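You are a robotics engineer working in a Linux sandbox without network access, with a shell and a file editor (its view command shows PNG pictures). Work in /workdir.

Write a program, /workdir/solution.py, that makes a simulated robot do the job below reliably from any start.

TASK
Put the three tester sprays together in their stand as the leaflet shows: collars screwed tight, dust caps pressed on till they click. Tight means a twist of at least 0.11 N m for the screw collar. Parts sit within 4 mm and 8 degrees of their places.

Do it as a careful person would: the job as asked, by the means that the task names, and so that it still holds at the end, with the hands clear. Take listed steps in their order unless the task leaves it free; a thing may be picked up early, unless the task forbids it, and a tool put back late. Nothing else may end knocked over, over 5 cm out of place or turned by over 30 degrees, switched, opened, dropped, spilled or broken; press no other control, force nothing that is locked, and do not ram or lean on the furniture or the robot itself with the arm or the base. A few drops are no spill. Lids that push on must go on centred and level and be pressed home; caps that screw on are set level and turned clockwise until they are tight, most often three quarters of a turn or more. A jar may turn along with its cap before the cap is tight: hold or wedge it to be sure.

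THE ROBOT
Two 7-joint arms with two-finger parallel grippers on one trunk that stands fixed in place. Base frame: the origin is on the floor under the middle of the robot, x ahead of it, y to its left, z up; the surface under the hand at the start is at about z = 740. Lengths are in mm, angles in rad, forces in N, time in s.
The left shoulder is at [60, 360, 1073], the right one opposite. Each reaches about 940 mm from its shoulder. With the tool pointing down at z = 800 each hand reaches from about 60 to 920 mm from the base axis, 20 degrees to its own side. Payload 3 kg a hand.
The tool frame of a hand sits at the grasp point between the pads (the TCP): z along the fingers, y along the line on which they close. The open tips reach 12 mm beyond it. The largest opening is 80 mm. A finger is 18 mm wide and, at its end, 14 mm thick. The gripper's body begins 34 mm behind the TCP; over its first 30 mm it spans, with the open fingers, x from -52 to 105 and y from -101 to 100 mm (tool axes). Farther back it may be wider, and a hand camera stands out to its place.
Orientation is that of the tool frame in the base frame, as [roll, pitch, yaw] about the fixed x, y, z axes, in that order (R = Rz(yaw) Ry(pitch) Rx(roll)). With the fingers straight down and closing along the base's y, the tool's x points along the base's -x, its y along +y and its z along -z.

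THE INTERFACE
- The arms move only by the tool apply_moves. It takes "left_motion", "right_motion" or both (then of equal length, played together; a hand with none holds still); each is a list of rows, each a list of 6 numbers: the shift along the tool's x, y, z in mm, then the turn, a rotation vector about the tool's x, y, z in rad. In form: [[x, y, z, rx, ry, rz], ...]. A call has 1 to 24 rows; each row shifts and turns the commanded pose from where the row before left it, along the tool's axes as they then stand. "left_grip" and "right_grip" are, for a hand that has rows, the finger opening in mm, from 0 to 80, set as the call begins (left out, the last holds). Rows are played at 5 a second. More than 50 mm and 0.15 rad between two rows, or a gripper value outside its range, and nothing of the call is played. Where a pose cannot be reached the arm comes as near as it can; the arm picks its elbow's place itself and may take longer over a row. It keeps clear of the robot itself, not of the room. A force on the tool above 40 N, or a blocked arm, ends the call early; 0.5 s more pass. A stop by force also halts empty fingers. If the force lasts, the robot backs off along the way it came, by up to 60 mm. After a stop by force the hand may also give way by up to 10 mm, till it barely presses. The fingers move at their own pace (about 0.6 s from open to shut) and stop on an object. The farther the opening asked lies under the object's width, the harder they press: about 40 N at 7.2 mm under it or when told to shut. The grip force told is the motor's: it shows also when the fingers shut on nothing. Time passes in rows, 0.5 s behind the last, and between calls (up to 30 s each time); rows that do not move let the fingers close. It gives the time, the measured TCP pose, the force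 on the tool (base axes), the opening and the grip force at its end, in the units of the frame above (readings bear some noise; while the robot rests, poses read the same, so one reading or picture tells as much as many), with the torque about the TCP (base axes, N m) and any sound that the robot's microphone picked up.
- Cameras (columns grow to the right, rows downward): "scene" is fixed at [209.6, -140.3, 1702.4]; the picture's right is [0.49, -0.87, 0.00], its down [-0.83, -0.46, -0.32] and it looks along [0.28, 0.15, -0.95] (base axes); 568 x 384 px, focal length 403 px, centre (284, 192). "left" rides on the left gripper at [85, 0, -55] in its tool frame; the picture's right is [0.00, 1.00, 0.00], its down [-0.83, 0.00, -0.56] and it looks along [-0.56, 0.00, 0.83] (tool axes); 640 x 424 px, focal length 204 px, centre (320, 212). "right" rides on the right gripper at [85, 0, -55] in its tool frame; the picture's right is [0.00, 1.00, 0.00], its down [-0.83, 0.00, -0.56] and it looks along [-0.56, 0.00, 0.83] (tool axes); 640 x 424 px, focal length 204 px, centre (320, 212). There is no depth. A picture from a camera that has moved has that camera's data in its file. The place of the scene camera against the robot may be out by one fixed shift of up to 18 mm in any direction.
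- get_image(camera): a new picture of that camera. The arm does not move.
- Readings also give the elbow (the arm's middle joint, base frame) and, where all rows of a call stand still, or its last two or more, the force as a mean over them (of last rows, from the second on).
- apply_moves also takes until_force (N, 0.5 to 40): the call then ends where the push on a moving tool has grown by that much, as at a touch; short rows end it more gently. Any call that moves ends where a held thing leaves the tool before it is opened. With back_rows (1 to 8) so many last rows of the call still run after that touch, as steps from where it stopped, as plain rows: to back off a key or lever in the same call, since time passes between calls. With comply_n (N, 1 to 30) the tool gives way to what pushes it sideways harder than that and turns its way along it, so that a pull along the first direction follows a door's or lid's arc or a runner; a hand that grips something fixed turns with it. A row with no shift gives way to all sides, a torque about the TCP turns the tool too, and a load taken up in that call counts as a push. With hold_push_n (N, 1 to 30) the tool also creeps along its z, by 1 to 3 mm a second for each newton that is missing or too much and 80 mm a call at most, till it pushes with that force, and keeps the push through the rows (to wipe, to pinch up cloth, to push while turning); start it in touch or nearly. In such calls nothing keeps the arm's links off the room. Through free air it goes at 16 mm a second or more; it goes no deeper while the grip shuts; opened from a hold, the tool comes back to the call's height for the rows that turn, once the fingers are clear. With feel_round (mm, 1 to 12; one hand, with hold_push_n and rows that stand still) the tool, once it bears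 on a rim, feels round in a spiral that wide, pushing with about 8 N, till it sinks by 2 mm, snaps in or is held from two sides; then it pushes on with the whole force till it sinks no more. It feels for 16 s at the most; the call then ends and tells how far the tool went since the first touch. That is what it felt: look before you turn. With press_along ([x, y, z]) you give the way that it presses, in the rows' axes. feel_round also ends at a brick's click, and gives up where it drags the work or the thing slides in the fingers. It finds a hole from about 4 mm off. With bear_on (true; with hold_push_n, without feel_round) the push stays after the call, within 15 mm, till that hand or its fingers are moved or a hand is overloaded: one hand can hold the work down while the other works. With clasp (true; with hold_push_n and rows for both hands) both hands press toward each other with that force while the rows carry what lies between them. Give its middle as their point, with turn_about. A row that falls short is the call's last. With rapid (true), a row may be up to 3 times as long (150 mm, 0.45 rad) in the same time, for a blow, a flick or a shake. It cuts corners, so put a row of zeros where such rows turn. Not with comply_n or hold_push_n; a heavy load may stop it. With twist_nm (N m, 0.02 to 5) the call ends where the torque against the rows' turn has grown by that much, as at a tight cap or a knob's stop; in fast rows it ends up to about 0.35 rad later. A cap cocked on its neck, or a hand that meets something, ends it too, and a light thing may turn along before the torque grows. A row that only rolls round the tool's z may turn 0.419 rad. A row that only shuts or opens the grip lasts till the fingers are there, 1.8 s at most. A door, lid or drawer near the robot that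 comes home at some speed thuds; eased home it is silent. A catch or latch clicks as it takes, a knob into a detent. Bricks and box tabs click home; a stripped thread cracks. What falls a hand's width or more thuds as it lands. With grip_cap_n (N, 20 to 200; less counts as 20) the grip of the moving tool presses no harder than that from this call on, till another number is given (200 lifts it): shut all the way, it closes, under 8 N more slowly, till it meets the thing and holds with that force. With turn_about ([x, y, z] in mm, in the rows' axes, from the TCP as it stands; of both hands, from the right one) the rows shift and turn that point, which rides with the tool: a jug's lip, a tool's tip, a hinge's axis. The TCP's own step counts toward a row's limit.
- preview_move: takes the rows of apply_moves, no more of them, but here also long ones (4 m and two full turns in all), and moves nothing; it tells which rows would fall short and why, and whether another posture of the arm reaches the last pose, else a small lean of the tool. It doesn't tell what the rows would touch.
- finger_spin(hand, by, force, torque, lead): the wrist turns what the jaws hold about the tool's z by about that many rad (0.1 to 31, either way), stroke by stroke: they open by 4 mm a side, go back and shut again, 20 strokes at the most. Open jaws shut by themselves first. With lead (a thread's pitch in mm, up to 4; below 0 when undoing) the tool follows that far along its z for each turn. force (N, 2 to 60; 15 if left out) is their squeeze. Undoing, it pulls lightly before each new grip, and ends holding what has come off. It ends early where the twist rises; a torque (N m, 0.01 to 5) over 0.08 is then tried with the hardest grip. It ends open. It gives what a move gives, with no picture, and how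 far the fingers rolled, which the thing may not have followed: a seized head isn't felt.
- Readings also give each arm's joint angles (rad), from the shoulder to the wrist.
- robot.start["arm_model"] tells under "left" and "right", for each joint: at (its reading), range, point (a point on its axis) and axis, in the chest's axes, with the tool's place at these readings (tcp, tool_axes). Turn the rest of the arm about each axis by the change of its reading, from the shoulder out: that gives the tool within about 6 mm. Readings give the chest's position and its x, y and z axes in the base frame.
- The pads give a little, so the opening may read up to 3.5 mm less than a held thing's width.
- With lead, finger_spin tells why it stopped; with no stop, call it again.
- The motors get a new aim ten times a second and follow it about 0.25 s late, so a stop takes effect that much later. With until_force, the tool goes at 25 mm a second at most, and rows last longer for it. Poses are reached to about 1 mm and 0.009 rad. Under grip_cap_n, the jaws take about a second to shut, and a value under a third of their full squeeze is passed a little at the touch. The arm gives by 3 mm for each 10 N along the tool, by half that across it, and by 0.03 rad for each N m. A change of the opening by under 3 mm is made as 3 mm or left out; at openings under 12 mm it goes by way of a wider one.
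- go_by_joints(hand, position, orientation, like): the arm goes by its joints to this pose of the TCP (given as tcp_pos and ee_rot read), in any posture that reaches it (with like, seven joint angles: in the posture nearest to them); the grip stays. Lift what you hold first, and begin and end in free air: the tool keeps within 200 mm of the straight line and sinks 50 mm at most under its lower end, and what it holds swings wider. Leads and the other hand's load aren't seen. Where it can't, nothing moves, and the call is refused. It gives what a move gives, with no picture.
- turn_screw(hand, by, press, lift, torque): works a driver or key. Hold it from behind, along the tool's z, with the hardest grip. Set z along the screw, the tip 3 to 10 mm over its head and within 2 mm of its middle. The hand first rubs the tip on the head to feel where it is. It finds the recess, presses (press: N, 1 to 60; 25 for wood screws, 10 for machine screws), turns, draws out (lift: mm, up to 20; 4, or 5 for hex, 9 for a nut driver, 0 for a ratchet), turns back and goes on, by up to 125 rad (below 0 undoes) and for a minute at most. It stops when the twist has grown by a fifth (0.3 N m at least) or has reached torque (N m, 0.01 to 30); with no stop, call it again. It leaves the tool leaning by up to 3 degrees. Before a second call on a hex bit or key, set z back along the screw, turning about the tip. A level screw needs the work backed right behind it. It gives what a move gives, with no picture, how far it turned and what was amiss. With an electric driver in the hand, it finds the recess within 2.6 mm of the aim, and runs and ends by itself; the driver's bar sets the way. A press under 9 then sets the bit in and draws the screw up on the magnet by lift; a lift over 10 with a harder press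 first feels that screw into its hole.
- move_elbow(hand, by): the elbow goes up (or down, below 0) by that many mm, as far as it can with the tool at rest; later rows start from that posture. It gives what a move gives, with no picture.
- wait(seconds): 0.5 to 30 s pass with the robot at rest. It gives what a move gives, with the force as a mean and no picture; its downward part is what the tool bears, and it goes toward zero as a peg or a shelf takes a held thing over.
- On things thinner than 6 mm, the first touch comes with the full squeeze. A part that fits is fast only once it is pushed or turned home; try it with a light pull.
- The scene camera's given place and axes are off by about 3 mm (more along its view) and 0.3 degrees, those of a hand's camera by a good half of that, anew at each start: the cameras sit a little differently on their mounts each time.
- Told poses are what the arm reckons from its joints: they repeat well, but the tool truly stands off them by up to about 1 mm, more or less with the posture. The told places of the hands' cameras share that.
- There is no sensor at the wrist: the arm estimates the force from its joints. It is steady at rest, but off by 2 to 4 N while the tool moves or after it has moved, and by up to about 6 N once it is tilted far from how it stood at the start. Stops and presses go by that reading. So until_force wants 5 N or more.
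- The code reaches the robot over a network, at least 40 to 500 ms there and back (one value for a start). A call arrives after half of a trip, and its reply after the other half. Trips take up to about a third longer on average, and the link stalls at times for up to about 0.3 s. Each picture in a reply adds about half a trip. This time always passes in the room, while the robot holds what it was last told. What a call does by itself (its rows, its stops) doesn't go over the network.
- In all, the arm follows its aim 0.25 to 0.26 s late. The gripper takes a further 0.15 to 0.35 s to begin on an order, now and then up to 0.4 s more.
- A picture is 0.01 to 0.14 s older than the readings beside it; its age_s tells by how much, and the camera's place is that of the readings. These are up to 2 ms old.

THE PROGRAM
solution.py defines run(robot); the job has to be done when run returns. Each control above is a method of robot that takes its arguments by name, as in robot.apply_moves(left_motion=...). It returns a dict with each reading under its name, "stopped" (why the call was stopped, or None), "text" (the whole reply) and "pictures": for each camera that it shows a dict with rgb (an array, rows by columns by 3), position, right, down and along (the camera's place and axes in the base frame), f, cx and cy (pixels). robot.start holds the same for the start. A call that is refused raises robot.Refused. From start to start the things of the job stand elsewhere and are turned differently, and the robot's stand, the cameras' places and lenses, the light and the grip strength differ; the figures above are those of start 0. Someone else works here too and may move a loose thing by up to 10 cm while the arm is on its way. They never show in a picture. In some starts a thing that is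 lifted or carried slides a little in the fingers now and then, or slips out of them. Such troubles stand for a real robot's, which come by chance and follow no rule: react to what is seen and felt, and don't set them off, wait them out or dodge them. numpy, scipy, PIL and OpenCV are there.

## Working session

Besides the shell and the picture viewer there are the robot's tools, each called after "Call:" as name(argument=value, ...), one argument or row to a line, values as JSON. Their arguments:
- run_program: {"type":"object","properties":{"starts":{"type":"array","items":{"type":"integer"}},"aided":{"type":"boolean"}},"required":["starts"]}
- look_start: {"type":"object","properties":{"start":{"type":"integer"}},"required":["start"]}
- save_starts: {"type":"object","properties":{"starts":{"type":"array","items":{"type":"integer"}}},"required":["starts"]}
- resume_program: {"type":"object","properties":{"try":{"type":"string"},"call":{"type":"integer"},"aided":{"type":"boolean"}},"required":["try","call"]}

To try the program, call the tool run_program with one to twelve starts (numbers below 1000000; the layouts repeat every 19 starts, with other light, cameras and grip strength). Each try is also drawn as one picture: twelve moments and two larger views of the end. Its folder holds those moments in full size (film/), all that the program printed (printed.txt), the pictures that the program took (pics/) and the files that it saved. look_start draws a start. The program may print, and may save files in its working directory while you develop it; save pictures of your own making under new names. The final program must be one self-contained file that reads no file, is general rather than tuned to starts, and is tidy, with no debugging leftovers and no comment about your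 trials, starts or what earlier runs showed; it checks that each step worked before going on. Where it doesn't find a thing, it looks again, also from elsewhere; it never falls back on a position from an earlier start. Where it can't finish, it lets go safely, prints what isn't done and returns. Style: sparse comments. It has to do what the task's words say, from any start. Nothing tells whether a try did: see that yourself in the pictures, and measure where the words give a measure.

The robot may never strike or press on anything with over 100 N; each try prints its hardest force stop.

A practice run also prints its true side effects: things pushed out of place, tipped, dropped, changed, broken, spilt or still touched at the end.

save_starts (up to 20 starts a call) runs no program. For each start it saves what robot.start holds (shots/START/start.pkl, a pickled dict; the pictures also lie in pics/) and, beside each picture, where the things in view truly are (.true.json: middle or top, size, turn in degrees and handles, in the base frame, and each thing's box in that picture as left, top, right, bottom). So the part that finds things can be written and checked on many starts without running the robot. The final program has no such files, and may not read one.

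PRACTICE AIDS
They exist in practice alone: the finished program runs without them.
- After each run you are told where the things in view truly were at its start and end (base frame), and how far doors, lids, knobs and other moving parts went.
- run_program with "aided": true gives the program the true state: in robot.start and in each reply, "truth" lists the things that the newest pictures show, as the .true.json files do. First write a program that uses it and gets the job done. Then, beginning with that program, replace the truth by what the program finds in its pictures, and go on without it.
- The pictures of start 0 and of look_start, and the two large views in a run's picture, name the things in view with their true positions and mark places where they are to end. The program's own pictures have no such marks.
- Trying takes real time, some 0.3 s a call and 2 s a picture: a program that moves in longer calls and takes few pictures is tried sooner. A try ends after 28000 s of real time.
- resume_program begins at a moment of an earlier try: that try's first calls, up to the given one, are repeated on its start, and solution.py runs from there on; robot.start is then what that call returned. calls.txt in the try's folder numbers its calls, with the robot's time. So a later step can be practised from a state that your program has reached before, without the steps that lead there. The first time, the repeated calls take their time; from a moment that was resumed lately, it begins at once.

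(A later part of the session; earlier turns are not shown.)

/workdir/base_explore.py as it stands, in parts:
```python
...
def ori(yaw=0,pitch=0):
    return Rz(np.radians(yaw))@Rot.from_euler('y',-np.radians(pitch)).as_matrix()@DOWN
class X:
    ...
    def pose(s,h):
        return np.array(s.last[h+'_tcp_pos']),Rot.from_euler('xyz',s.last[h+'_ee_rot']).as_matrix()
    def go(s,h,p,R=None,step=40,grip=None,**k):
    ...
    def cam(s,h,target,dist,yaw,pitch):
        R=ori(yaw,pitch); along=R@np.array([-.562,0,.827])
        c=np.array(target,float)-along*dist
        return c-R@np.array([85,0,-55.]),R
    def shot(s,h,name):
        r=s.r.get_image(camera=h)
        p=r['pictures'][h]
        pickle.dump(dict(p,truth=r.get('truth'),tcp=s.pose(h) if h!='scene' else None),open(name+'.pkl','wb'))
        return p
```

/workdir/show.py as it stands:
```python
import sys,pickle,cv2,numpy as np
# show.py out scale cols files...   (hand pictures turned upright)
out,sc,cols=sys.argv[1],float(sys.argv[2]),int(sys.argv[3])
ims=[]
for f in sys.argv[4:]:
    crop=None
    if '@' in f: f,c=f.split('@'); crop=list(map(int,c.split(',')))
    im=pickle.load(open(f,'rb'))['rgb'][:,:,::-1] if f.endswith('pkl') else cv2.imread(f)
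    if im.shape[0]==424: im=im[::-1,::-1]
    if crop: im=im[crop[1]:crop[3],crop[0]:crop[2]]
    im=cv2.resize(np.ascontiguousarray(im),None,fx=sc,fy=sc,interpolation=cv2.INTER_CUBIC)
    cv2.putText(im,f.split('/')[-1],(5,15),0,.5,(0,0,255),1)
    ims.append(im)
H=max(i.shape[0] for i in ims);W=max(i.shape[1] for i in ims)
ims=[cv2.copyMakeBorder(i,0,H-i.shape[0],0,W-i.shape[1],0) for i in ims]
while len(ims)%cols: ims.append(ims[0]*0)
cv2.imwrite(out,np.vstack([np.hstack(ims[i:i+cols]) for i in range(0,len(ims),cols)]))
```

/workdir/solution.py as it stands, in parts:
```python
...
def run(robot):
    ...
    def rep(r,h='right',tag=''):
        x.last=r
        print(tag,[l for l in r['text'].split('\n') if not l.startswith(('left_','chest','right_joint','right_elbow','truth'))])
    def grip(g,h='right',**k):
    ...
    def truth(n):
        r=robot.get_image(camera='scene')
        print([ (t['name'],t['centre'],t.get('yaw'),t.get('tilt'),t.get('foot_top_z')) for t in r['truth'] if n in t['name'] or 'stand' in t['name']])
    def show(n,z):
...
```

Call:
run_program(
  starts=[0],
  aided=true,
)

```text
start 0: the program ran to its end; ended at 94 s after 68 calls; force stops 3, the hardest at 56 N; side effects: ts pump0 is still touched; picture: runs/006_start0/film.png
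truly, at the start (base frame, mm): tester stand middle [631.0, 16.0, 758.0], turned 87.0 degrees; purple spray bottle middle [341.0, -138.0, 799.0], turned 78.0 degrees; mist pump middle [553.0, 233.0, 823.0], turned -91.0 degrees; green spray bottle middle [376.0, -37.0, 799.0], turned -89.0 degrees; mist pump middle [601.0, 232.0, 823.0], turned -91.0 degrees; orange spray bottle middle [466.0, -211.0, 799.0], turned 98.0 degrees; mist pump middle [649.0, 231.0, 823.0], turned -91.0 degrees; tester sign middle [446.0, 23.0, 767.0], turned -96.0 degrees; screw collar middle [373.0, 122.0, 752.0], turned -48.0 degrees; dust cap middle [506.0, -23.0, 756.0], turned 160.0 degrees; screw collar middle [364.0, 218.0, 752.0], turned 85.0 degrees; dust cap middle [531.0, -133.0, 756.0], turned 21.0 degrees; screw collar middle [471.0, -107.0, 752.0], turned -121.0 degrees; dust cap middle [510.0, 79.0, 756.0], turned 140.0 degrees; pump holder middle [601.0, 232.0, 801.0], turned -91.0 degrees; cistern blocks carton middle [549.0, 315.0, 749.0], turned -90.0 degrees
truly, at the end (base frame, mm): tester stand middle [631.0, 16.0, 758.0], turned 87.0 degrees; purple spray bottle middle [614.0, -61.0, 809.0], turned 88.0 degrees; mist pump middle [615.0, -59.0, 829.0], turned -94.0 degrees; green spray bottle middle [376.0, -37.0, 799.0], turned -89.0 degrees; mist pump middle [601.0, 232.0, 823.0], turned -91.0 degrees; orange spray bottle middle [467.0, -211.0, 799.0], turned 97.0 degrees; mist pump middle [649.0, 231.0, 823.0], turned -91.0 degrees; tester sign middle [446.0, 23.0, 767.0], turned -96.0 degrees; screw collar middle [373.0, 122.0, 752.0], turned -48.0 degrees; dust cap middle [506.0, -23.0, 756.0], turned 160.0 degrees; screw collar middle [364.0, 218.0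, 752.0], turned 85.0 degrees; dust cap middle [531.0, -133.0, 756.0], turned 21.0 degrees; screw collar middle [471.0, -107.0, 752.0], turned -121.0 degrees; dust cap middle [510.0, 79.0, 756.0], turned 140.0 degrees; sign holder middle [446.0, 23.0, 749.0], turned -6.0 degrees; tester spray leaflet middle [840.0, 43.0, 873.0], turned -84.0 degrees
truly, parts that move: green mailer right outer wall turns from 90 (shut) to 0 (open) degrees: -0 at the start, -0 to -0 on the way, -0 at the end
, the hardest at 40 N']
left go [ 520.    -7.8 1049. ] -> [519.0, -7.3, 1048.8] [-3.133, 0.876, 1.573] F [3.6, 0.8, -1.2] open 80.0 None [] 4.42
right go [ 470.5 -106.9 1050. ] -> [464.7, -116.8, 943.6] [-3.033, -0.03, 3.115] F [0.6, 1.8, 0.2] open 0.0 stopped in row 5 (right hand): the force on the tool passed its limit at 54 N (the readings are from after the stop) (hand on the other arm); the commanded pose is now the measured one [] 1.63
right go [ 520. -100. 1050.] -> [479.7, -115.3, 965.9] [-3.007, -0.011, -3.11] F [-0.2, 1.3, -0.4] open 0.0 stopped in row 3 (right hand): the force on the tool passed its limit at 56 N (the readings are from after the stop) (hand on the other arm); the commanded pose is now the measured one [] 1.61
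right go [ 520. -100. 1000.] -> [521.1, -100.9, 1000.9] [3.119, -0.007, 3.131] F [0.2, 1.4, 0.1] open 0.0 None [] 1.12
right go [ 520. -100. 1090.] -> [521.4, -103.0, 1090.7] [3.119, -0.007, 3.129] F [0.8, 1.5, -0.2] open 0.0 None [] 1.33
right go [ 520. -100. 1050.] -> [520.8, -101.9, 1051.2] [3.119, -0.007, 3.131] F [-1.0, 0.5, 2.2] open 0.0 None [] 0.89
left go [ 450.  350. 1100.] -> [458.4, 357.4, 1128.7] [-3.079, 0.356, 2.113] F [2.3, -0.7, -0.9] open 80.0 None [] 3.1
right go [ 613.   -59.2 1000. ] -> [613.8, -60.7, 1000.0] [3.121, -0.01, 3.076] F [0.7, 2.0, 0.3] open 0.0 None [] 1.18
right go [613.  -59.2 925. ] -> [613.4, -58.7, 925.7] [3.119, -0.009, 3.077] F [0.3, 1.2, 0.1] open 0.0 None [] 1.01
right go [613.  -59.2 860. ] -> [613.6, -57.8, 910.1] [3.119, -0.009, 3.077] F [2.3, 1.5, 1.2] open 0.0 stopped in row 7 (right hand): the force on the tool changed by as much as was asked; the commanded pose now lies on the row's line, as far along as the tool got [] 2.56
 ['time: 93.6', 'right_tcp_pos: [613.6, -57.8, 910.1]', 'right_ee_rot: [3.119, -0.009, 3.077]', 'right_contact_force: [2.3, 1.5, 1.2]', 'right_moment: [-0.21, 0.08, -0.05]', 'right_opening: 0.0', 'right_finger_force: 0.1', "right joints allow a turn about the tool's z of: [1.571, -4.712]", 'stops so far: 3, the hardest at 56 N', "stopped in row 7 (right hand): the force on the tool changed by as much as was asked; the commanded pose now lies on the row's line, as far along as the tool got"]
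[('tester stand', [631.0, 16.0, 758.0], 87.0, 0, [740.0, 776.0]), ('screw collar', [373.0, 122.0, 752.0], -48.0, 0, [740.0, 764.0]), ('screw collar', [364.0, 218.0, 752.0], 85.0, 0, [740.0, 764.0]), ('screw collar', [471.0, -107.0, 752.0], -121.0, 0, [740.0, 764.0])]
```

```bash
cd /workdir; R=runs/006_start0; grep -v "go \[.*None" $R/printed.txt | cut -c1-520 | head -14; python3 show.py v/a.png 1 3 $R/{bottle_side,bottle_own,b_hover,b_in,pump_side,pump_own,p_hover,p_in,pump_low}.pkl
```

```text
grip ['time: 9.6', 'right_tcp_pos: [340.8, -137.6, 830.1]', 'right_ee_rot: [3.142, -0.002, 2.934]', 'right_contact_force: [1.6, 1.2, 0.0]', 'right_mean force: [1.55, 1.2, 0.1]', 'right_moment: [-0.3, 0.06, -0.06]', 'right_opening: 49.5', 'right_finger_force: 40.6', "right joints allow a turn about the tool's z of: [1.047, -4.538]"]
right go [613.  -59.2 830. ] -> [613.1, -59.8, 860.8] [-3.136, 0.001, 3.085] F [1.6, -0.8, 1.8] open 49.5 stopped in row 6 (right hand): the force on the tool changed by as much as was asked; the commanded pose now lies on the row's line, as far along as the tool got [] 3.96
 ['time: 25.9', 'right_tcp_pos: [613.1, -59.8, 860.8]', 'right_ee_rot: [-3.136, 0.001, 3.085]', 'right_contact_force: [1.6, -0.8, 1.8]', 'right_moment: [-0.34, 0.12, -0.04]', 'right_opening: 49.5', 'right_finger_force: 39.5', "right joints allow a turn about the tool's z of: [2.094, -4.712]", "stopped in row 6 (right hand): the force on the tool changed by as much as was asked; the commanded pose now lies on the row's line, as far along as the tool got"]
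grip ['time: 27.3', 'right_tcp_pos: [612.4, -58.5, 860.9]', 'right_ee_rot: [3.14, -0.003, 3.087]', 'right_contact_force: [2.1, 0.5, 0.6]', 'right_mean force: [2.34, -0.24, 0.59]', 'right_moment: [-0.13, 0.23, 0.0]', 'right_opening: 61.5', 'right_finger_force: 0.1', "right joints allow a turn about the tool's z of: [2.094, -4.712]"]
[('tester stand', [631.0, 16.0, 758.0], 87.0, 0, [740.0, 776.0]), ('purple spray bottle', [614.0, -62.0, 809.0], 88.0, 0, [750.0, 868.0])]
grip ['time: 37.5', 'right_tcp_pos: [551.0, 233.7, 884.0]', 'right_ee_rot: [3.134, -0.003, -3.138]', 'right_contact_force: [0.9, 0.2, -0.2]', 'right_mean force: [0.81, 0.25, -0.22]', 'right_moment: [-0.05, 0.02, 0.01]', 'right_opening: 13.2', 'right_finger_force: 40.2', "right joints allow a turn about the tool's z of: [1.222, -4.887]"]
right go [613.  -59.2 878. ] -> [612.6, -58.3, 890.2] [3.138, -0.005, 3.097] F [-0.3, 0.3, 1.0] open 13.2 stopped in row 8 (right hand): the force on the tool changed by as much as was asked; the commanded pose now lies on the row's line, as far along as the tool got [] 3.61
 ['time: 64.3', 'right_tcp_pos: [612.6, -58.3, 890.2]', 'right_ee_rot: [3.138, -0.005, 3.097]', 'right_contact_force: [-0.3, 0.3, 1.0]', 'right_moment: [-0.14, -0.08, -0.04]', 'right_opening: 13.2', 'right_finger_force: 40.0', "right joints allow a turn about the tool's z of: [2.094, -4.712]", "stopped in row 8 (right hand): the force on the tool changed by as much as was asked; the commanded pose now lies on the row's line, as far along as the tool got"]
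grip ['time: 65.6', 'right_tcp_pos: [612.6, -58.2, 890.2]', 'right_ee_rot: [3.138, -0.005, 3.097]', 'right_contact_force: [-0.3, 0.3, 0.9]', 'right_mean force: [-0.26, 0.32, 1.1]', 'right_moment: [-0.11, -0.08, -0.04]', 'right_opening: 40.2', 'right_finger_force: 0.0', "right joints allow a turn about the tool's z of: [2.094, -4.712]"]
[('tester stand', [631.0, 16.0, 758.0], 87.0, 0, [740.0, 776.0]), ('mist pump', [615.0, -59.0, 829.0], -94.0, 0, [760.0, 898.0]), ('mist pump', [601.0, 232.0, 823.0], -91.0, 0, [754.0, 892.0]), ('mist pump', [649.0, 231.0, 823.0], -91.0, 0, [754.0, 892.0])]
right go [ 471. -107.  754.] -> [470.5, -106.9, 822.0] [-3.129, -0.005, 3.135] F [-0.7, 2.2, 4.0] open 50.2 stopped in row 7 (right hand): the force on the tool passed its limit at 40 N (the readings are from after the stop); the commanded pose is now the measured one [] 1.65
grip ['time: 73.8', 'right_tcp_pos: [471.2, -107.0, 822.5]', 'right_ee_rot: [-3.136, -0.002, 3.133]', 'right_contact_force: [0.1, 2.8, 1.8]', 'right_mean force: [0.26, 2.52, 2.17]', 'right_moment: [-0.4, -0.06, -0.04]', 'right_opening: 0.0', 'right_finger_force: 29.5', "right joints allow a turn about the tool's z of: [2.269, -4.887]", 'stops so far: 1, the hardest at 40 N']
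right go [ 470.5 -106.9 1050. ] -> [464.7, -116.8, 943.6] [-3.033, -0.03, 3.115] F [0.6, 1.8, 0.2] open 0.0 stopped in row 5 (right hand): the force on the tool passed its limit at 54 N (the readings are from after the stop) (hand on the other arm); the commanded pose is now the measured one [] 1.63
right go [ 520. -100. 1050.] -> [479.7, -115.3, 965.9] [-3.007, -0.011, -3.11] F [-0.2, 1.3, -0.4] open 0.0 stopped in row 3 (right hand): the force on the tool passed its limit at 56 N (the readings are from after the stop) (hand on the other arm); the commanded pose is now the measured one [] 1.61
```

View /workdir/v/a.png

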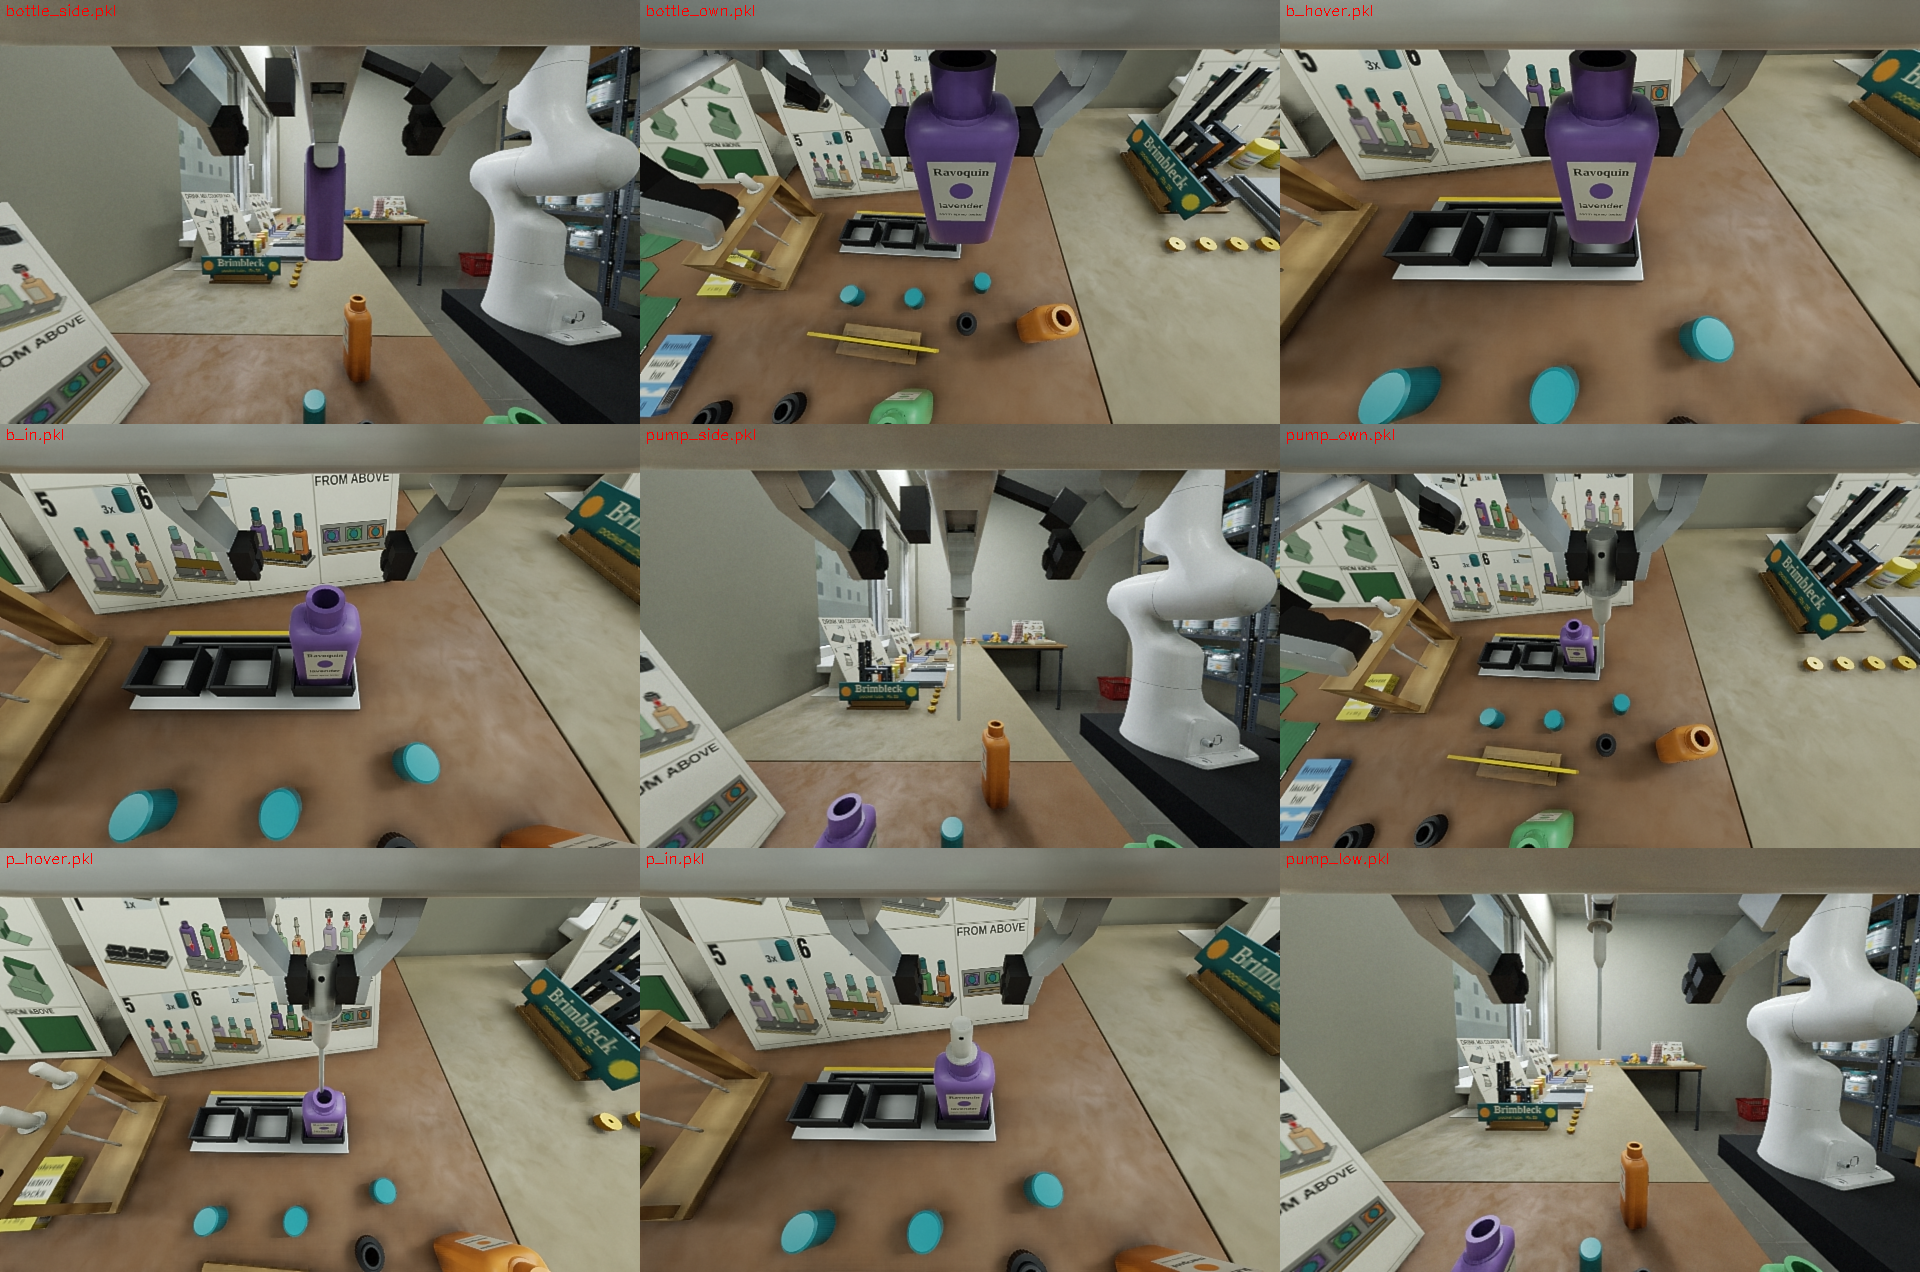

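```bash
cd /workdir; sed -n 40,56p runs/006_start0/calls.txt; cat base_explore.py > solution.py; cat >> solution.py <<'E'
def run(robot):
    x=X(robot)
    def rep(r,h='right',tag=''):
        x.last=r
        print(tag,' | '.join(l.replace('right_','') for l in r['text'].split('\n') if not l.startswith(('left_','chest','right_joint','right_elbow','truth','right joints'))),[k for k in r if not k.startswith(('left','right','chest'))])
    def grip(g,h='right',**k):
        r=robot.apply_moves(**{h+'_motion':[[0]*6],h+'_grip':g},**k); rep(r,h,'grip')
    def truth(n):
        r=robot.get_image(camera='scene')
        print([ (t['name'],t['centre'],t.get('yaw'),t.get('tilt'),t.get('foot_top_z')) for t in r['truth'] if (n in t['name'] or 'stand' in t['name']) and t['centre'][0]>560])
    def show(n,z):
        p,R=x.cmd['right']
        x.go('right',[p[0],p[1],1000]); x.go('right',[520,-200,1000],ori(0,0)); x.go('left',*PL); x.go('right',[520,-100,z],ori(0,0)); x.shot('left',n+'_side'); x.shot('right',n+'_own')
        x.go('right',[520,-100,z+60],ori(0,0)); x.shot('left',n+'_low')
        x.go('right',[520,-150,1050],ori(0,0)); x.go('left',[450,400,1100],ori(-60,20))
    PL=x.cam('left',[520,-100,1000],190,-90,50)
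    pk=np.array([613.5,-60])
    x.go('right',[*pk,1000],ori(0,0));x.go('right',[373,122,1000],ori(0,0),grip=50); x.go('right',[373,122,800]); x.go('right',[373,122,754]); grip(0)
    show('collar',1000)
    x.go('right',[*pk,1000],ori(-3,0)); x.go('right',[*pk,925]); 
    for i in range(3): rep(robot.wait(seconds=.5),tag='wait')
    x.shot('right','c_hover')
    rep(x.go('right',[*pk,860],step=4,until_force=6)); x.shot('right','c_on'); truth('collar')
    rep(robot.finger_spin(hand='right',by=12,force=25,torque=0.14,lead=3),tag='spin'); x.shot('right','c_spun'); truth('collar')
    x.cmd['right']=x.pose('right')
    p=x.cmd['right'][0]; x.go('right',[p[0],p[1],930]); x.go('right',[*pk,930],ori(0,0));x.shot('right','c_done')
    x.go('right',[*pk,1000]); x.go('right',[510,79,1000],grip=50); x.go('right',[510,79,900],ori(0,0)); x.go('right',[510,79,762]); grip(0)
    show('cap',1000)
    x.go('right',[*pk,1000],ori(-3,0)); x.go('right',[*pk,935]); x.shot('right','d_hover')
    rep(x.go('right',[*pk,880],step=4,until_force=6)); x.shot('right','d_on'); truth('cap')
    rep(x.go('right',[*pk,880],step=1,until_force=25)); x.shot('right','d_on2'); truth('cap')
    grip(50); x.go('right',[*pk,935]); x.shot('right','d_done'); truth('cap')
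E
```

```text
40 56.0 s apply_moves
41 57.1 s apply_moves
42 57.4 s get_image
43 61.9 s apply_moves
44 64.3 s apply_moves
45 65.6 s apply_moves
46 66.6 s apply_moves
47 66.8 s get_image
48 67.2 s get_image
49 68.5 s apply_moves
50 70.0 s apply_moves
51 72.1 s apply_moves
52 73.8 s apply_moves
53 77.3 s apply_moves
54 79.0 s apply_moves
55 80.4 s apply_moves
56 81.7 s apply_moves
```

Call:
resume_program(
  try="006_start0",
  call=48,
  aided=true,
)

```text
start 0: the program ran to its end; ended at 197 s after 58 calls; force stops 1, the hardest at 40 N; side effects: none; picture: runs/007_start0/film.png
truly, at the start (base frame, mm): tester stand middle [631.0, 16.0, 758.0], turned 87.0 degrees; purple spray bottle middle [341.0, -138.0, 799.0], turned 78.0 degrees; mist pump middle [553.0, 233.0, 823.0], turned -91.0 degrees; green spray bottle middle [376.0, -37.0, 799.0], turned -89.0 degrees; mist pump middle [601.0, 232.0, 823.0], turned -91.0 degrees; orange spray bottle middle [466.0, -211.0, 799.0], turned 98.0 degrees; mist pump middle [649.0, 231.0, 823.0], turned -91.0 degrees; tester sign middle [446.0, 23.0, 767.0], turned -96.0 degrees; screw collar middle [373.0, 122.0, 752.0], turned -48.0 degrees; dust cap middle [506.0, -23.0, 756.0], turned 160.0 degrees; screw collar middle [364.0, 218.0, 752.0], turned 85.0 degrees; dust cap middle [531.0, -133.0, 756.0], turned 21.0 degrees; screw collar middle [471.0, -107.0, 752.0], turned -121.0 degrees; dust cap middle [510.0, 79.0, 756.0], turned 140.0 degrees; pump holder middle [601.0, 232.0, 801.0], turned -91.0 degrees; cistern blocks carton middle [549.0, 315.0, 749.0], turned -90.0 degrees
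truly, at the end (base frame, mm): tester stand middle [631.0, 16.0, 758.0], turned 87.0 degrees; purple spray bottle middle [615.0, -62.0, 809.0], turned 88.0 degrees; mist pump middle [615.0, -62.0, 829.0], turned 120.0 degrees; green spray bottle middle [376.0, -37.0, 799.0], turned -89.0 degrees; mist pump middle [601.0, 232.0, 823.0], turned -91.0 degrees; orange spray bottle middle [466.0, -211.0, 799.0], turned 98.0 degrees; mist pump middle [649.0, 231.0, 823.0], turned -91.0 degrees; tester sign middle [446.0, 23.0, 767.0], turned -96.0 degrees; screw collar middle [615.0, -62.0, 875.0], turned -19.0 degrees; dust cap middle [506.0, -23.0, 756.0], turned 160.0 degrees; screw collar middle [364.0, 218.0, 752.0], turned 85.0 degrees; dust cap middle [531.0, -133.0, 756.0], turned 21.0 degrees; screw collar middle [471.0, -107.0, 752.0], turned -121.0 degrees; dust cap middle [615.0, -62.0, 895.0], turned 139.0 degrees; sign holder middle [446.0, 23.0, 749.0], turned -6.0 degrees; tester spray leaflet middle [840.0, 43.0, 873.0], turned -84.0 degrees
truly, parts that move: green mailer right outer wall turns from 90 (shut) to 0 (open) degrees: -0 at the start, -0 to -0 on the way, -0 at the end; green mailer right inner wall turns from 90 (shut) to 0 (open) degrees: 0 at the start, 0 to 0 on the way, 0 at the end
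002, 3.096] F [0.4, 2.0, 0.4] open 26.1 None [] 1.56
right go [613.5 -60.  935. ] -> [613.7, -60.5, 935.2] [-3.142, 0.0, 3.096] F [-0.2, 0.1, -0.8] open 26.1 None [] 1.5
right go [613.5 -60.  880. ] -> [613.6, -60.2, 908.4] [-3.142, 0.0, 3.096] F [1.6, 1.6, 0.8] open 26.1 stopped in row 9 (right hand): the force on the tool changed by as much as was asked; the commanded pose now lies on the row's line, as far along as the tool got [] 2.59
 time: 187.9 | tcp_pos: [613.6, -60.2, 908.4] | ee_rot: [-3.142, 0.0, 3.096] | contact_force: [1.6, 1.6, 0.8] | moment: [-0.4, 0.15, -0.05] | opening: 26.1 | finger_force: 40.5 | stops so far: 1, the hardest at 40 N | stopped in row 9 (right hand): the force on the tool changed by as much as was asked; the commanded pose now lies on the row's line, as far along as the tool got ['stopped', 'text', 'time', 'stops so far', 'stopped in row 9 (right hand)', 'truth', 'pictures']
[('tester stand', [631.0, 16.0, 758.0], 87.0, 0, [740.0, 776.0]), ('dust cap', [614.0, -61.0, 903.0], 139.0, 0, [887.0, 919.0])]
right go [613.5 -60.  880. ] -> [614.5, -60.4, 908.2] [-3.14, 0.002, 3.094] F [0.3, 2.2, 1.8] open 26.1 stopped in row 17 (right hand): the force on the tool changed by as much as was asked; the commanded pose now lies on the row's line, as far along as the tool got [] 5.18
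 time: 192.8 | tcp_pos: [614.5, -60.4, 908.2] | ee_rot: [-3.14, 0.002, 3.094] | contact_force: [0.3, 2.2, 1.8] | moment: [-0.34, 0.01, 0.01] | opening: 26.1 | finger_force: 39.9 | stops so far: 1, the hardest at 40 N | stopped in row 17 (right hand): the force on the tool changed by as much as was asked; the commanded pose now lies on the row's line, as far along as the tool got ['stopped', 'text', 'time', 'stops so far', 'stopped in row 17 (right hand)', 'truth', 'pictures']
[('tester stand', [631.0, 16.0, 758.0], 87.0, 0, [740.0, 776.0]), ('dust cap', [615.0, -61.0, 903.0], 139.0, 1, [887.0, 919.0])]
grip time: 194.9 | tcp_pos: [613.1, -60.0, 907.6] | ee_rot: [-3.14, 0.002, 3.094] | contact_force: [3.3, 1.9, -0.8] | mean force: [1.48, 2.05, 0.2] | moment: [-0.33, 0.32, -0.07] | opening: 50.1 | finger_force: 0.0 | stops so far: 1, the hardest at 40 N ['stopped', 'text', 'time', 'stops so far', 'truth', 'pictures']
right go [613.5 -60.  935. ] -> [612.7, -60.7, 933.9] [-3.14, 0.002, 3.094] F [1.7, 1.1, 0.7] open 50.1 None [] 0.81
[('tester stand', [631.0, 16.0, 758.0], 87.0, 0, [740.0, 776.0]), ('dust cap', [615.0, -62.0, 895.0], 139.0, 0, [879.0, 911.0])]
```

```bash
cd /workdir; R=runs/007_start0; grep -v "go \[.*None" $R/printed.txt | cut -c1-1000 | head -12; python3 show.py v/a.png 2.2 4 $R/{collar_side,collar_own,collar_low,c_hover,c_on,c_spun,c_done,cap_side,cap_low,d_hover,d_on2,d_done}.pkl@220,40,420,290
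```

```text
grip time: 75.6 | tcp_pos: [373.0, 122.5, 754.4] | ee_rot: [3.14, 0.004, 3.138] | contact_force: [2.3, 1.5, 0.8] | mean force: [2.36, 1.55, 0.87] | moment: [-0.23, 0.18, -0.05] | opening: 30.7 | finger_force: 39.6 ['stopped', 'text', 'time', 'truth', 'pictures']
right go [ 520. -100. 1060.] -> [515.9, -106.6, 1031.0] [-3.07, -0.019, 3.122] F [1.6, 2.0, 2.1] open 30.7 stopped in row 2 (left hand): the force on the tool passed its limit at 40 N (the readings are from after the stop); the commanded pose is now the measured one [] 1.5
wait time: 96.5 | tcp_pos: [614.7, -61.9, 922.3] | ee_rot: [-3.133, -0.004, 3.091] | contact_force: [0.8, 1.9, -0.8] | mean force: [0.78, 1.82, -0.84] | moment: [-0.34, 0.04, -0.02] | opening: 30.7 | finger_force: 40.4 | stops so far: 1, the hardest at 40 N ['stopped', 'text', 'time', 'stops so far', 'truth', 'pictures']
wait time: 97.8 | tcp_pos: [614.7, -61.9, 922.3] | ee_rot: [-3.133, -0.004, 3.091] | contact_force: [0.8, 1.7, -0.8] | mean force: [0.78, 1.8, -0.85] | moment: [-0.32, 0.04, -0.03] | opening: 30.7 | finger_force: 40.0 | stops so far: 1, the hardest at 40 N ['stopped', 'text', 'time', 'stops so far', 'truth', 'pictures']
wait time: 99.0 | tcp_pos: [614.7, -61.9, 922.3] | ee_rot: [-3.133, -0.004, 3.091] | contact_force: [0.9, 1.7, -0.9] | mean force: [0.77, 1.8, -0.86] | moment: [-0.32, 0.05, -0.03] | opening: 30.7 | finger_force: 39.3 | stops so far: 1, the hardest at 40 N ['stopped', 'text', 'time', 'stops so far', 'truth', 'pictures']
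right go [613.5 -60.  860. ] -> [614.3, -61.7, 899.4] [-3.133, -0.004, 3.091] F [1.5, 1.1, 2.1] open 30.7 stopped in row 8 (right hand): the force on the tool changed by as much as was asked; the commanded pose now lies on the row's line, as far along as the tool got [] 2.37
 time: 101.7 | tcp_pos: [614.3, -61.7, 899.4] | ee_rot: [-3.133, -0.004, 3.091] | contact_force: [1.5, 1.1, 2.1] | moment: [-0.21, 0.1, -0.01] | opening: 30.7 | finger_force: 39.8 | stops so far: 1, the hardest at 40 N | stopped in row 8 (right hand): the force on the tool changed by as much as was asked; the commanded pose now lies on the row's line, as far along as the tool got ['stopped', 'text', 'time', 'stops so far', 'stopped in row 8 (right hand)', 'truth', 'pictures']
[('tester stand', [631.0, 16.0, 758.0], 87.0, 0, [740.0, 776.0]), ('screw collar', [615.0, -62.0, 897.0], -51.0, 1, [885.0, 909.0])]
spin time: 155.6 | tcp_pos: [613.3, -61.9, 897.8] | ee_rot: [-3.142, -0.002, -2.637] | contact_force: [0.9, 1.8, -1.2] | mean force: [0.94, 1.76, -0.95] | moment: [-0.22, 0.08, -0.05] | opening: 48.0 | finger_force: 0.1 | stops so far: 1, the hardest at 40 N | fingers rolled: 12.008 | strokes: 5 ['stopped', 'text', 'time', 'stops so far', 'fingers rolled', 'strokes', 'truth', 'pictures']
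[('tester stand', [631.0, 16.0, 758.0], 87.0, 0, [740.0, 776.0]), ('screw collar', [614.0, -63.0, 894.0], -15.0, 29, [876.0, 912.0])]
grip time: 167.3 | tcp_pos: [509.3, 78.5, 761.5] | ee_rot: [-3.142, -0.001, -3.138] | contact_force: [-0.6, 1.2, 0.8] | mean force: [-0.54, 1.28, 0.78] | moment: [-0.18, -0.16, 0.0] | opening: 26.3 | finger_force: 40.0 | stops so far: 1, the hardest at 40 N ['stopped', 'text', 'time', 'stops so far', 'truth', 'pictures']
right go [613.5 -60.  880. ] -> [613.6, -60.2, 908.4] [-3.142, 0.0, 3.096] F [1.6, 1.6, 0.8] open 26.1 stopped in row 9 (right hand): the force on the tool changed by as much as was asked; the commanded pose now lies on the row's line, as far along as the tool got [] 2.59
```

View /workdir/v/a.png

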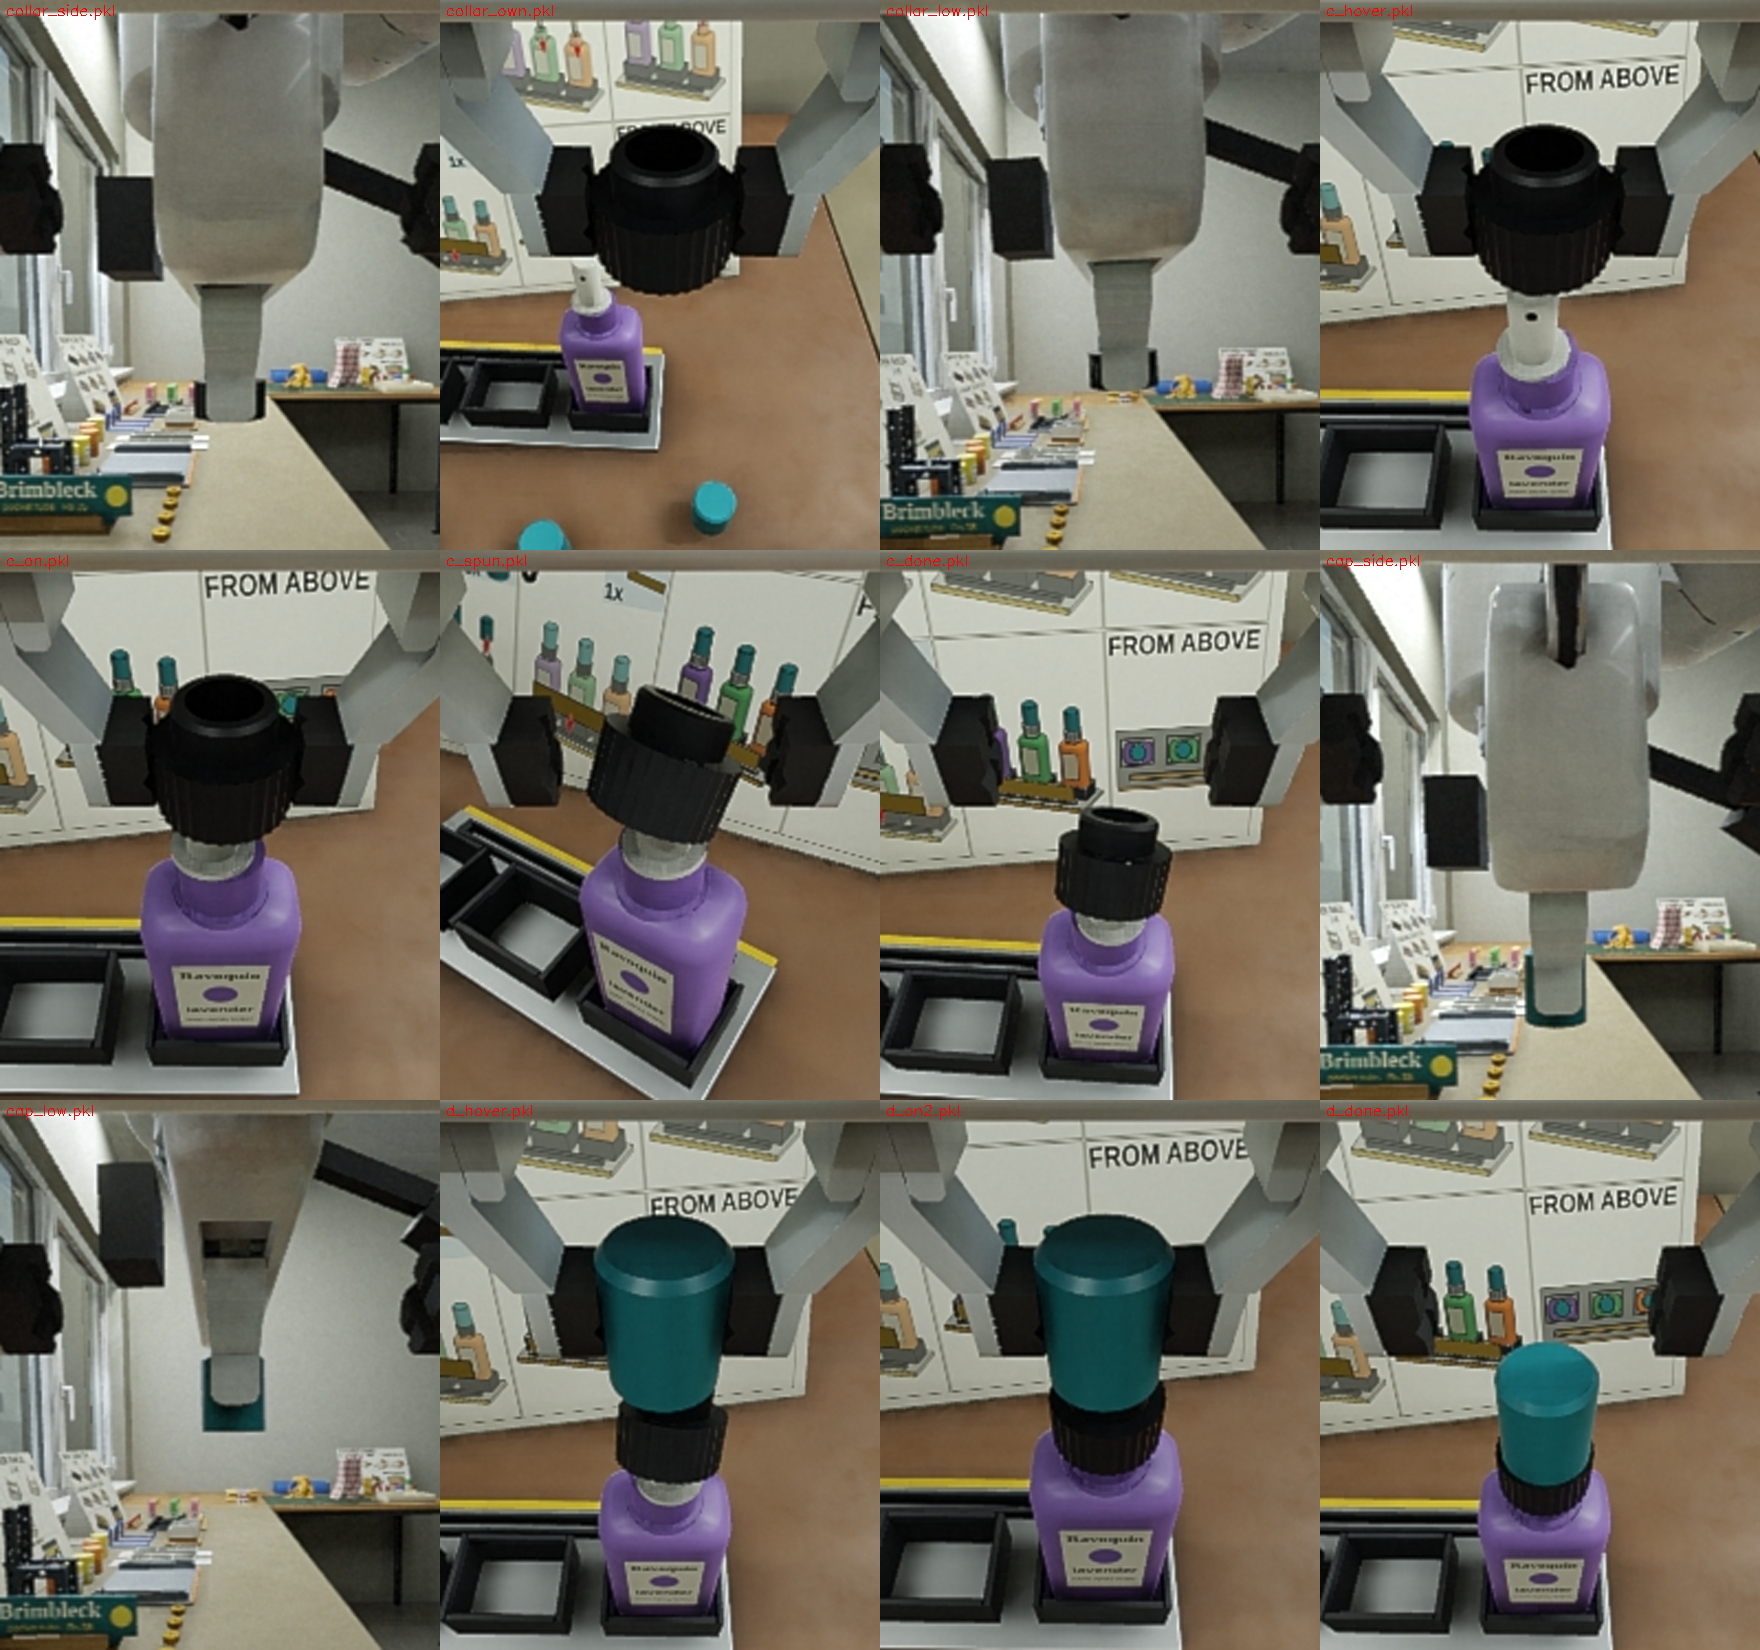

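```bash
cd /workdir; grep -n -B6 -A3 finger_spin runs/007_start0/calls.txt; cat base_explore.py > solution.py; cat >> solution.py <<'E'
def run(robot):
    x=X(robot)
    def rep(r,h='right',tag=''):
        x.last=r
        print(tag,' | '.join(l.replace('right_','') for l in r['text'].split('\n') if not l.startswith(('left_','chest','right_joint','right_elbow','truth','right joints','stops so'))))
    def grip(g,h='right',**k):
        r=robot.apply_moves(**{h+'_motion':[[0]*6],h+'_grip':g},**k); rep(r,h,'grip')
    def truth(n):
        r=robot.get_image(camera='scene')
        print([ (t['name'],t['centre'],t.get('yaw'),t.get('tilt'),t.get('foot_top_z')) for t in r['truth'] if (any(k in t['name'] for k in n.split()) or 'stand' in t['name']) and t['centre'][0]>560 and t['centre'][1]<100])
    truth('pump purple collar')
    x.go('right',[613.3,-59.5,903],ori(-3,0))
    rep(x.go('right',[613.3,-59.5,888],step=3,until_force=6)); truth('pump collar')
    x.go('right',[613.5,-61.5,888])
    rep(x.go('right',[613.5,-61.5,865],step=3,until_force=6)); truth('pump collar purple'); x.shot('right','c_on')
    p=x.cmd['right'][0]
    grip(45); x.go('right',p,ori(-3+160,0)); truth('collar'); grip(0); truth('collar')
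    for k in range(2):
      for i in range(11):
        r=robot.apply_moves(right_motion=[[0,0,0.06,0,0,0.13]]*3+[[0]*6]*2,twist_nm=0.2)
        rep(r,tag='turn')
        if i%3==2: truth('collar purple')
        if r['stopped']: break
      truth('collar purple')
      if r['stopped']: break
      grip(45); robot.apply_moves(right_motion=[[0,0,0,0,0,-0.39]]*11); grip(0)
    x.shot('right','c_tight')
    grip(45); truth('collar purple pump')
    x.cmd['right']=x.pose('right')
    p=x.cmd['right'][0]; x.go('right',[p[0],p[1],930]); x.shot('right','c_done')
E
```

```text
67-67 97.8 s wait
68-68 99.0 s wait
69-69 99.3 s get_image
70-70 101.7 s apply_moves
71-71 102.0 s get_image
72-72 102.4 s get_image
73:73 155.6 s finger_spin
74-74 155.8 s get_image
75-75 156.2 s get_image
76-76 157.3 s apply_moves
```

Call:
resume_program(
  try="007_start0",
  call=72,
  aided=true,
)

```text
start 0: the program ran to its end; ended at 179 s after 54 calls; force stops 1, the hardest at 40 N; side effects: none; picture: runs/008_start0/film.png
truly, at the start (base frame, mm): tester stand middle [631.0, 16.0, 758.0], turned 87.0 degrees; purple spray bottle middle [341.0, -138.0, 799.0], turned 78.0 degrees; mist pump middle [553.0, 233.0, 823.0], turned -91.0 degrees; green spray bottle middle [376.0, -37.0, 799.0], turned -89.0 degrees; mist pump middle [601.0, 232.0, 823.0], turned -91.0 degrees; orange spray bottle middle [466.0, -211.0, 799.0], turned 98.0 degrees; mist pump middle [649.0, 231.0, 823.0], turned -91.0 degrees; tester sign middle [446.0, 23.0, 767.0], turned -96.0 degrees; screw collar middle [373.0, 122.0, 752.0], turned -48.0 degrees; dust cap middle [506.0, -23.0, 756.0], turned 160.0 degrees; screw collar middle [364.0, 218.0, 752.0], turned 85.0 degrees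; dust cap middle [531.0, -133.0, 756.0], turned 21.0 degrees; screw collar middle [471.0, -107.0, 752.0], turned -121.0 degrees; dust cap middle [510.0, 79.0, 756.0], turned 140.0 degrees; pump holder middle [601.0, 232.0, 801.0], turned -91.0 degrees; cistern blocks carton middle [549.0, 315.0, 749.0], turned -90.0 degrees
truly, at the end (base frame, mm): tester stand middle [631.0, 16.0, 758.0], turned 87.0 degrees; purple spray bottle middle [614.0, -61.0, 809.0], turned 82.0 degrees; mist pump middle [614.0, -62.0, 829.0], turned -103.0 degrees; green spray bottle middle [376.0, -37.0, 799.0], turned -89.0 degrees; mist pump middle [601.0, 232.0, 823.0], turned -91.0 degrees; orange spray bottle middle [466.0, -211.0, 799.0], turned 98.0 degrees; mist pump middle [649.0, 231.0, 823.0], turned -91.0 degrees; tester sign middle [446.0, 23.0, 767.0], turned -96.0 degrees; screw collar middle [614.0, -61.0, 871.0], turned 177.0 degrees; dust cap middle [506.0, -23.0, 756.0], turned 160.0 degrees; screw collar middle [364.0, 218.0, 752.0], turned 85.0 degrees; dust cap middle [531.0, -133.0, 756.0], turned 21.0 degrees; screw collar middle [471.0, -107.0, 752.0], turned -121.0 degrees; dust cap middle [510.0, 79.0, 756.0], turned 140.0 degrees; sign holder middle [446.0, 23.0, 749.0], turned -6.0 degrees; tester spray leaflet middle [840.0, 43.0, 873.0], turned -84.0 degrees
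truly, parts that move: green mailer right inner wall turns from 90 (shut) to 0 (open) degrees: 0 at the start, 0 to 0 on the way, 0 at the end
13.6, -61.0, 872.6] | ee_rot: [3.142, -0.002, -3.14] | contact_force: [0.8, 2.9, 4.2] | mean force: [1.23, 2.35, 4.09] | moment: [0.0, -0.13, 0.06] | opening: 30.8 | finger_force: 39.8
turn time: 162.5 | tcp_pos: [613.3, -61.2, 872.6] | ee_rot: [3.138, 0.0, 2.756] | contact_force: [2.0, 2.1, 3.4] | mean force: [2.08, 2.34, 3.35] | moment: [-0.08, -0.04, 0.02] | opening: 30.8 | finger_force: 40.3
turn time: 164.7 | tcp_pos: [613.7, -61.7, 872.4] | ee_rot: [3.138, 0.0, 2.365] | contact_force: [2.5, 4.3, 2.4] | mean force: [2.5, 4.38, 2.18] | moment: [-0.36, -0.02, 0.05] | opening: 30.7 | finger_force: 40.3
[('tester stand', [631.0, 16.0, 758.0], 87.0, 0, [740.0, 776.0]), ('purple spray bottle', [614.0, -62.0, 809.0], 82.0, 0, [750.0, 868.0]), ('screw collar', [614.0, -62.0, 871.0], -139.0, 0, [859.0, 883.0])]
turn time: 166.8 | tcp_pos: [613.5, -62.1, 871.9] | ee_rot: [3.138, -0.003, 1.977] | contact_force: [2.4, 2.2, 3.7] | mean force: [2.4, 2.34, 3.55] | moment: [-0.06, -0.17, 0.04] | opening: 30.7 | finger_force: 39.7
turn time: 168.5 | tcp_pos: [613.2, -62.0, 871.7] | ee_rot: [3.138, 0.0, 1.585] | contact_force: [0.8, 1.7, 3.6] | mean force: [0.79, 1.67, 3.44] | moment: [-0.09, -0.23, -0.07] | opening: 30.7 | finger_force: 40.2
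[('tester stand', [631.0, 16.0, 758.0], 87.0, 0, [740.0, 776.0]), ('purple spray bottle', [614.0, -62.0, 809.0], 82.0, 0, [750.0, 868.0]), ('screw collar', [614.0, -62.0, 871.0], 177.0, 0, [859.0, 883.0])]
grip time: 170.3 | tcp_pos: [613.3, -62.0, 870.9] | ee_rot: [-3.136, 0.005, 1.584] | contact_force: [0.7, 1.3, 0.0] | mean force: [1.0, 1.22, 1.25] | moment: [-0.24, -0.02, -0.07] | opening: 44.7 | finger_force: 0.1
grip time: 175.1 | tcp_pos: [613.4, -61.4, 870.4] | ee_rot: [3.136, -0.002, -0.407] | contact_force: [0.4, 1.5, 0.2] | mean force: [0.29, 1.41, 0.16] | moment: [-0.22, -0.02, -0.02] | opening: 30.9 | finger_force: 40.0
grip time: 176.8 | tcp_pos: [613.4, -61.4, 870.4] | ee_rot: [3.136, -0.002, -0.407] | contact_force: [0.3, 1.4, 0.1] | mean force: [0.31, 1.43, 0.12] | moment: [-0.2, -0.04, -0.03] | opening: 44.9 | finger_force: 0.0
[('tester stand', [631.0, 16.0, 758.0], 87.0, 0, [740.0, 776.0]), ('purple spray bottle', [614.0, -61.0, 809.0], 82.0, 0, [750.0, 868.0]), ('mist pump', [614.0, -62.0, 829.0], -103.0, 0, [760.0, 898.0]), ('screw collar', [614.0, -61.0, 871.0], 177.0, 0, [859.0, 883.0])]
right go [613.4 -61.4 930. ] -> [613.5, -62.0, 929.7] [3.138, -0.002, -0.407] F [-0.1, 1.8, -0.1] open 44.9 None [] 0.72
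```

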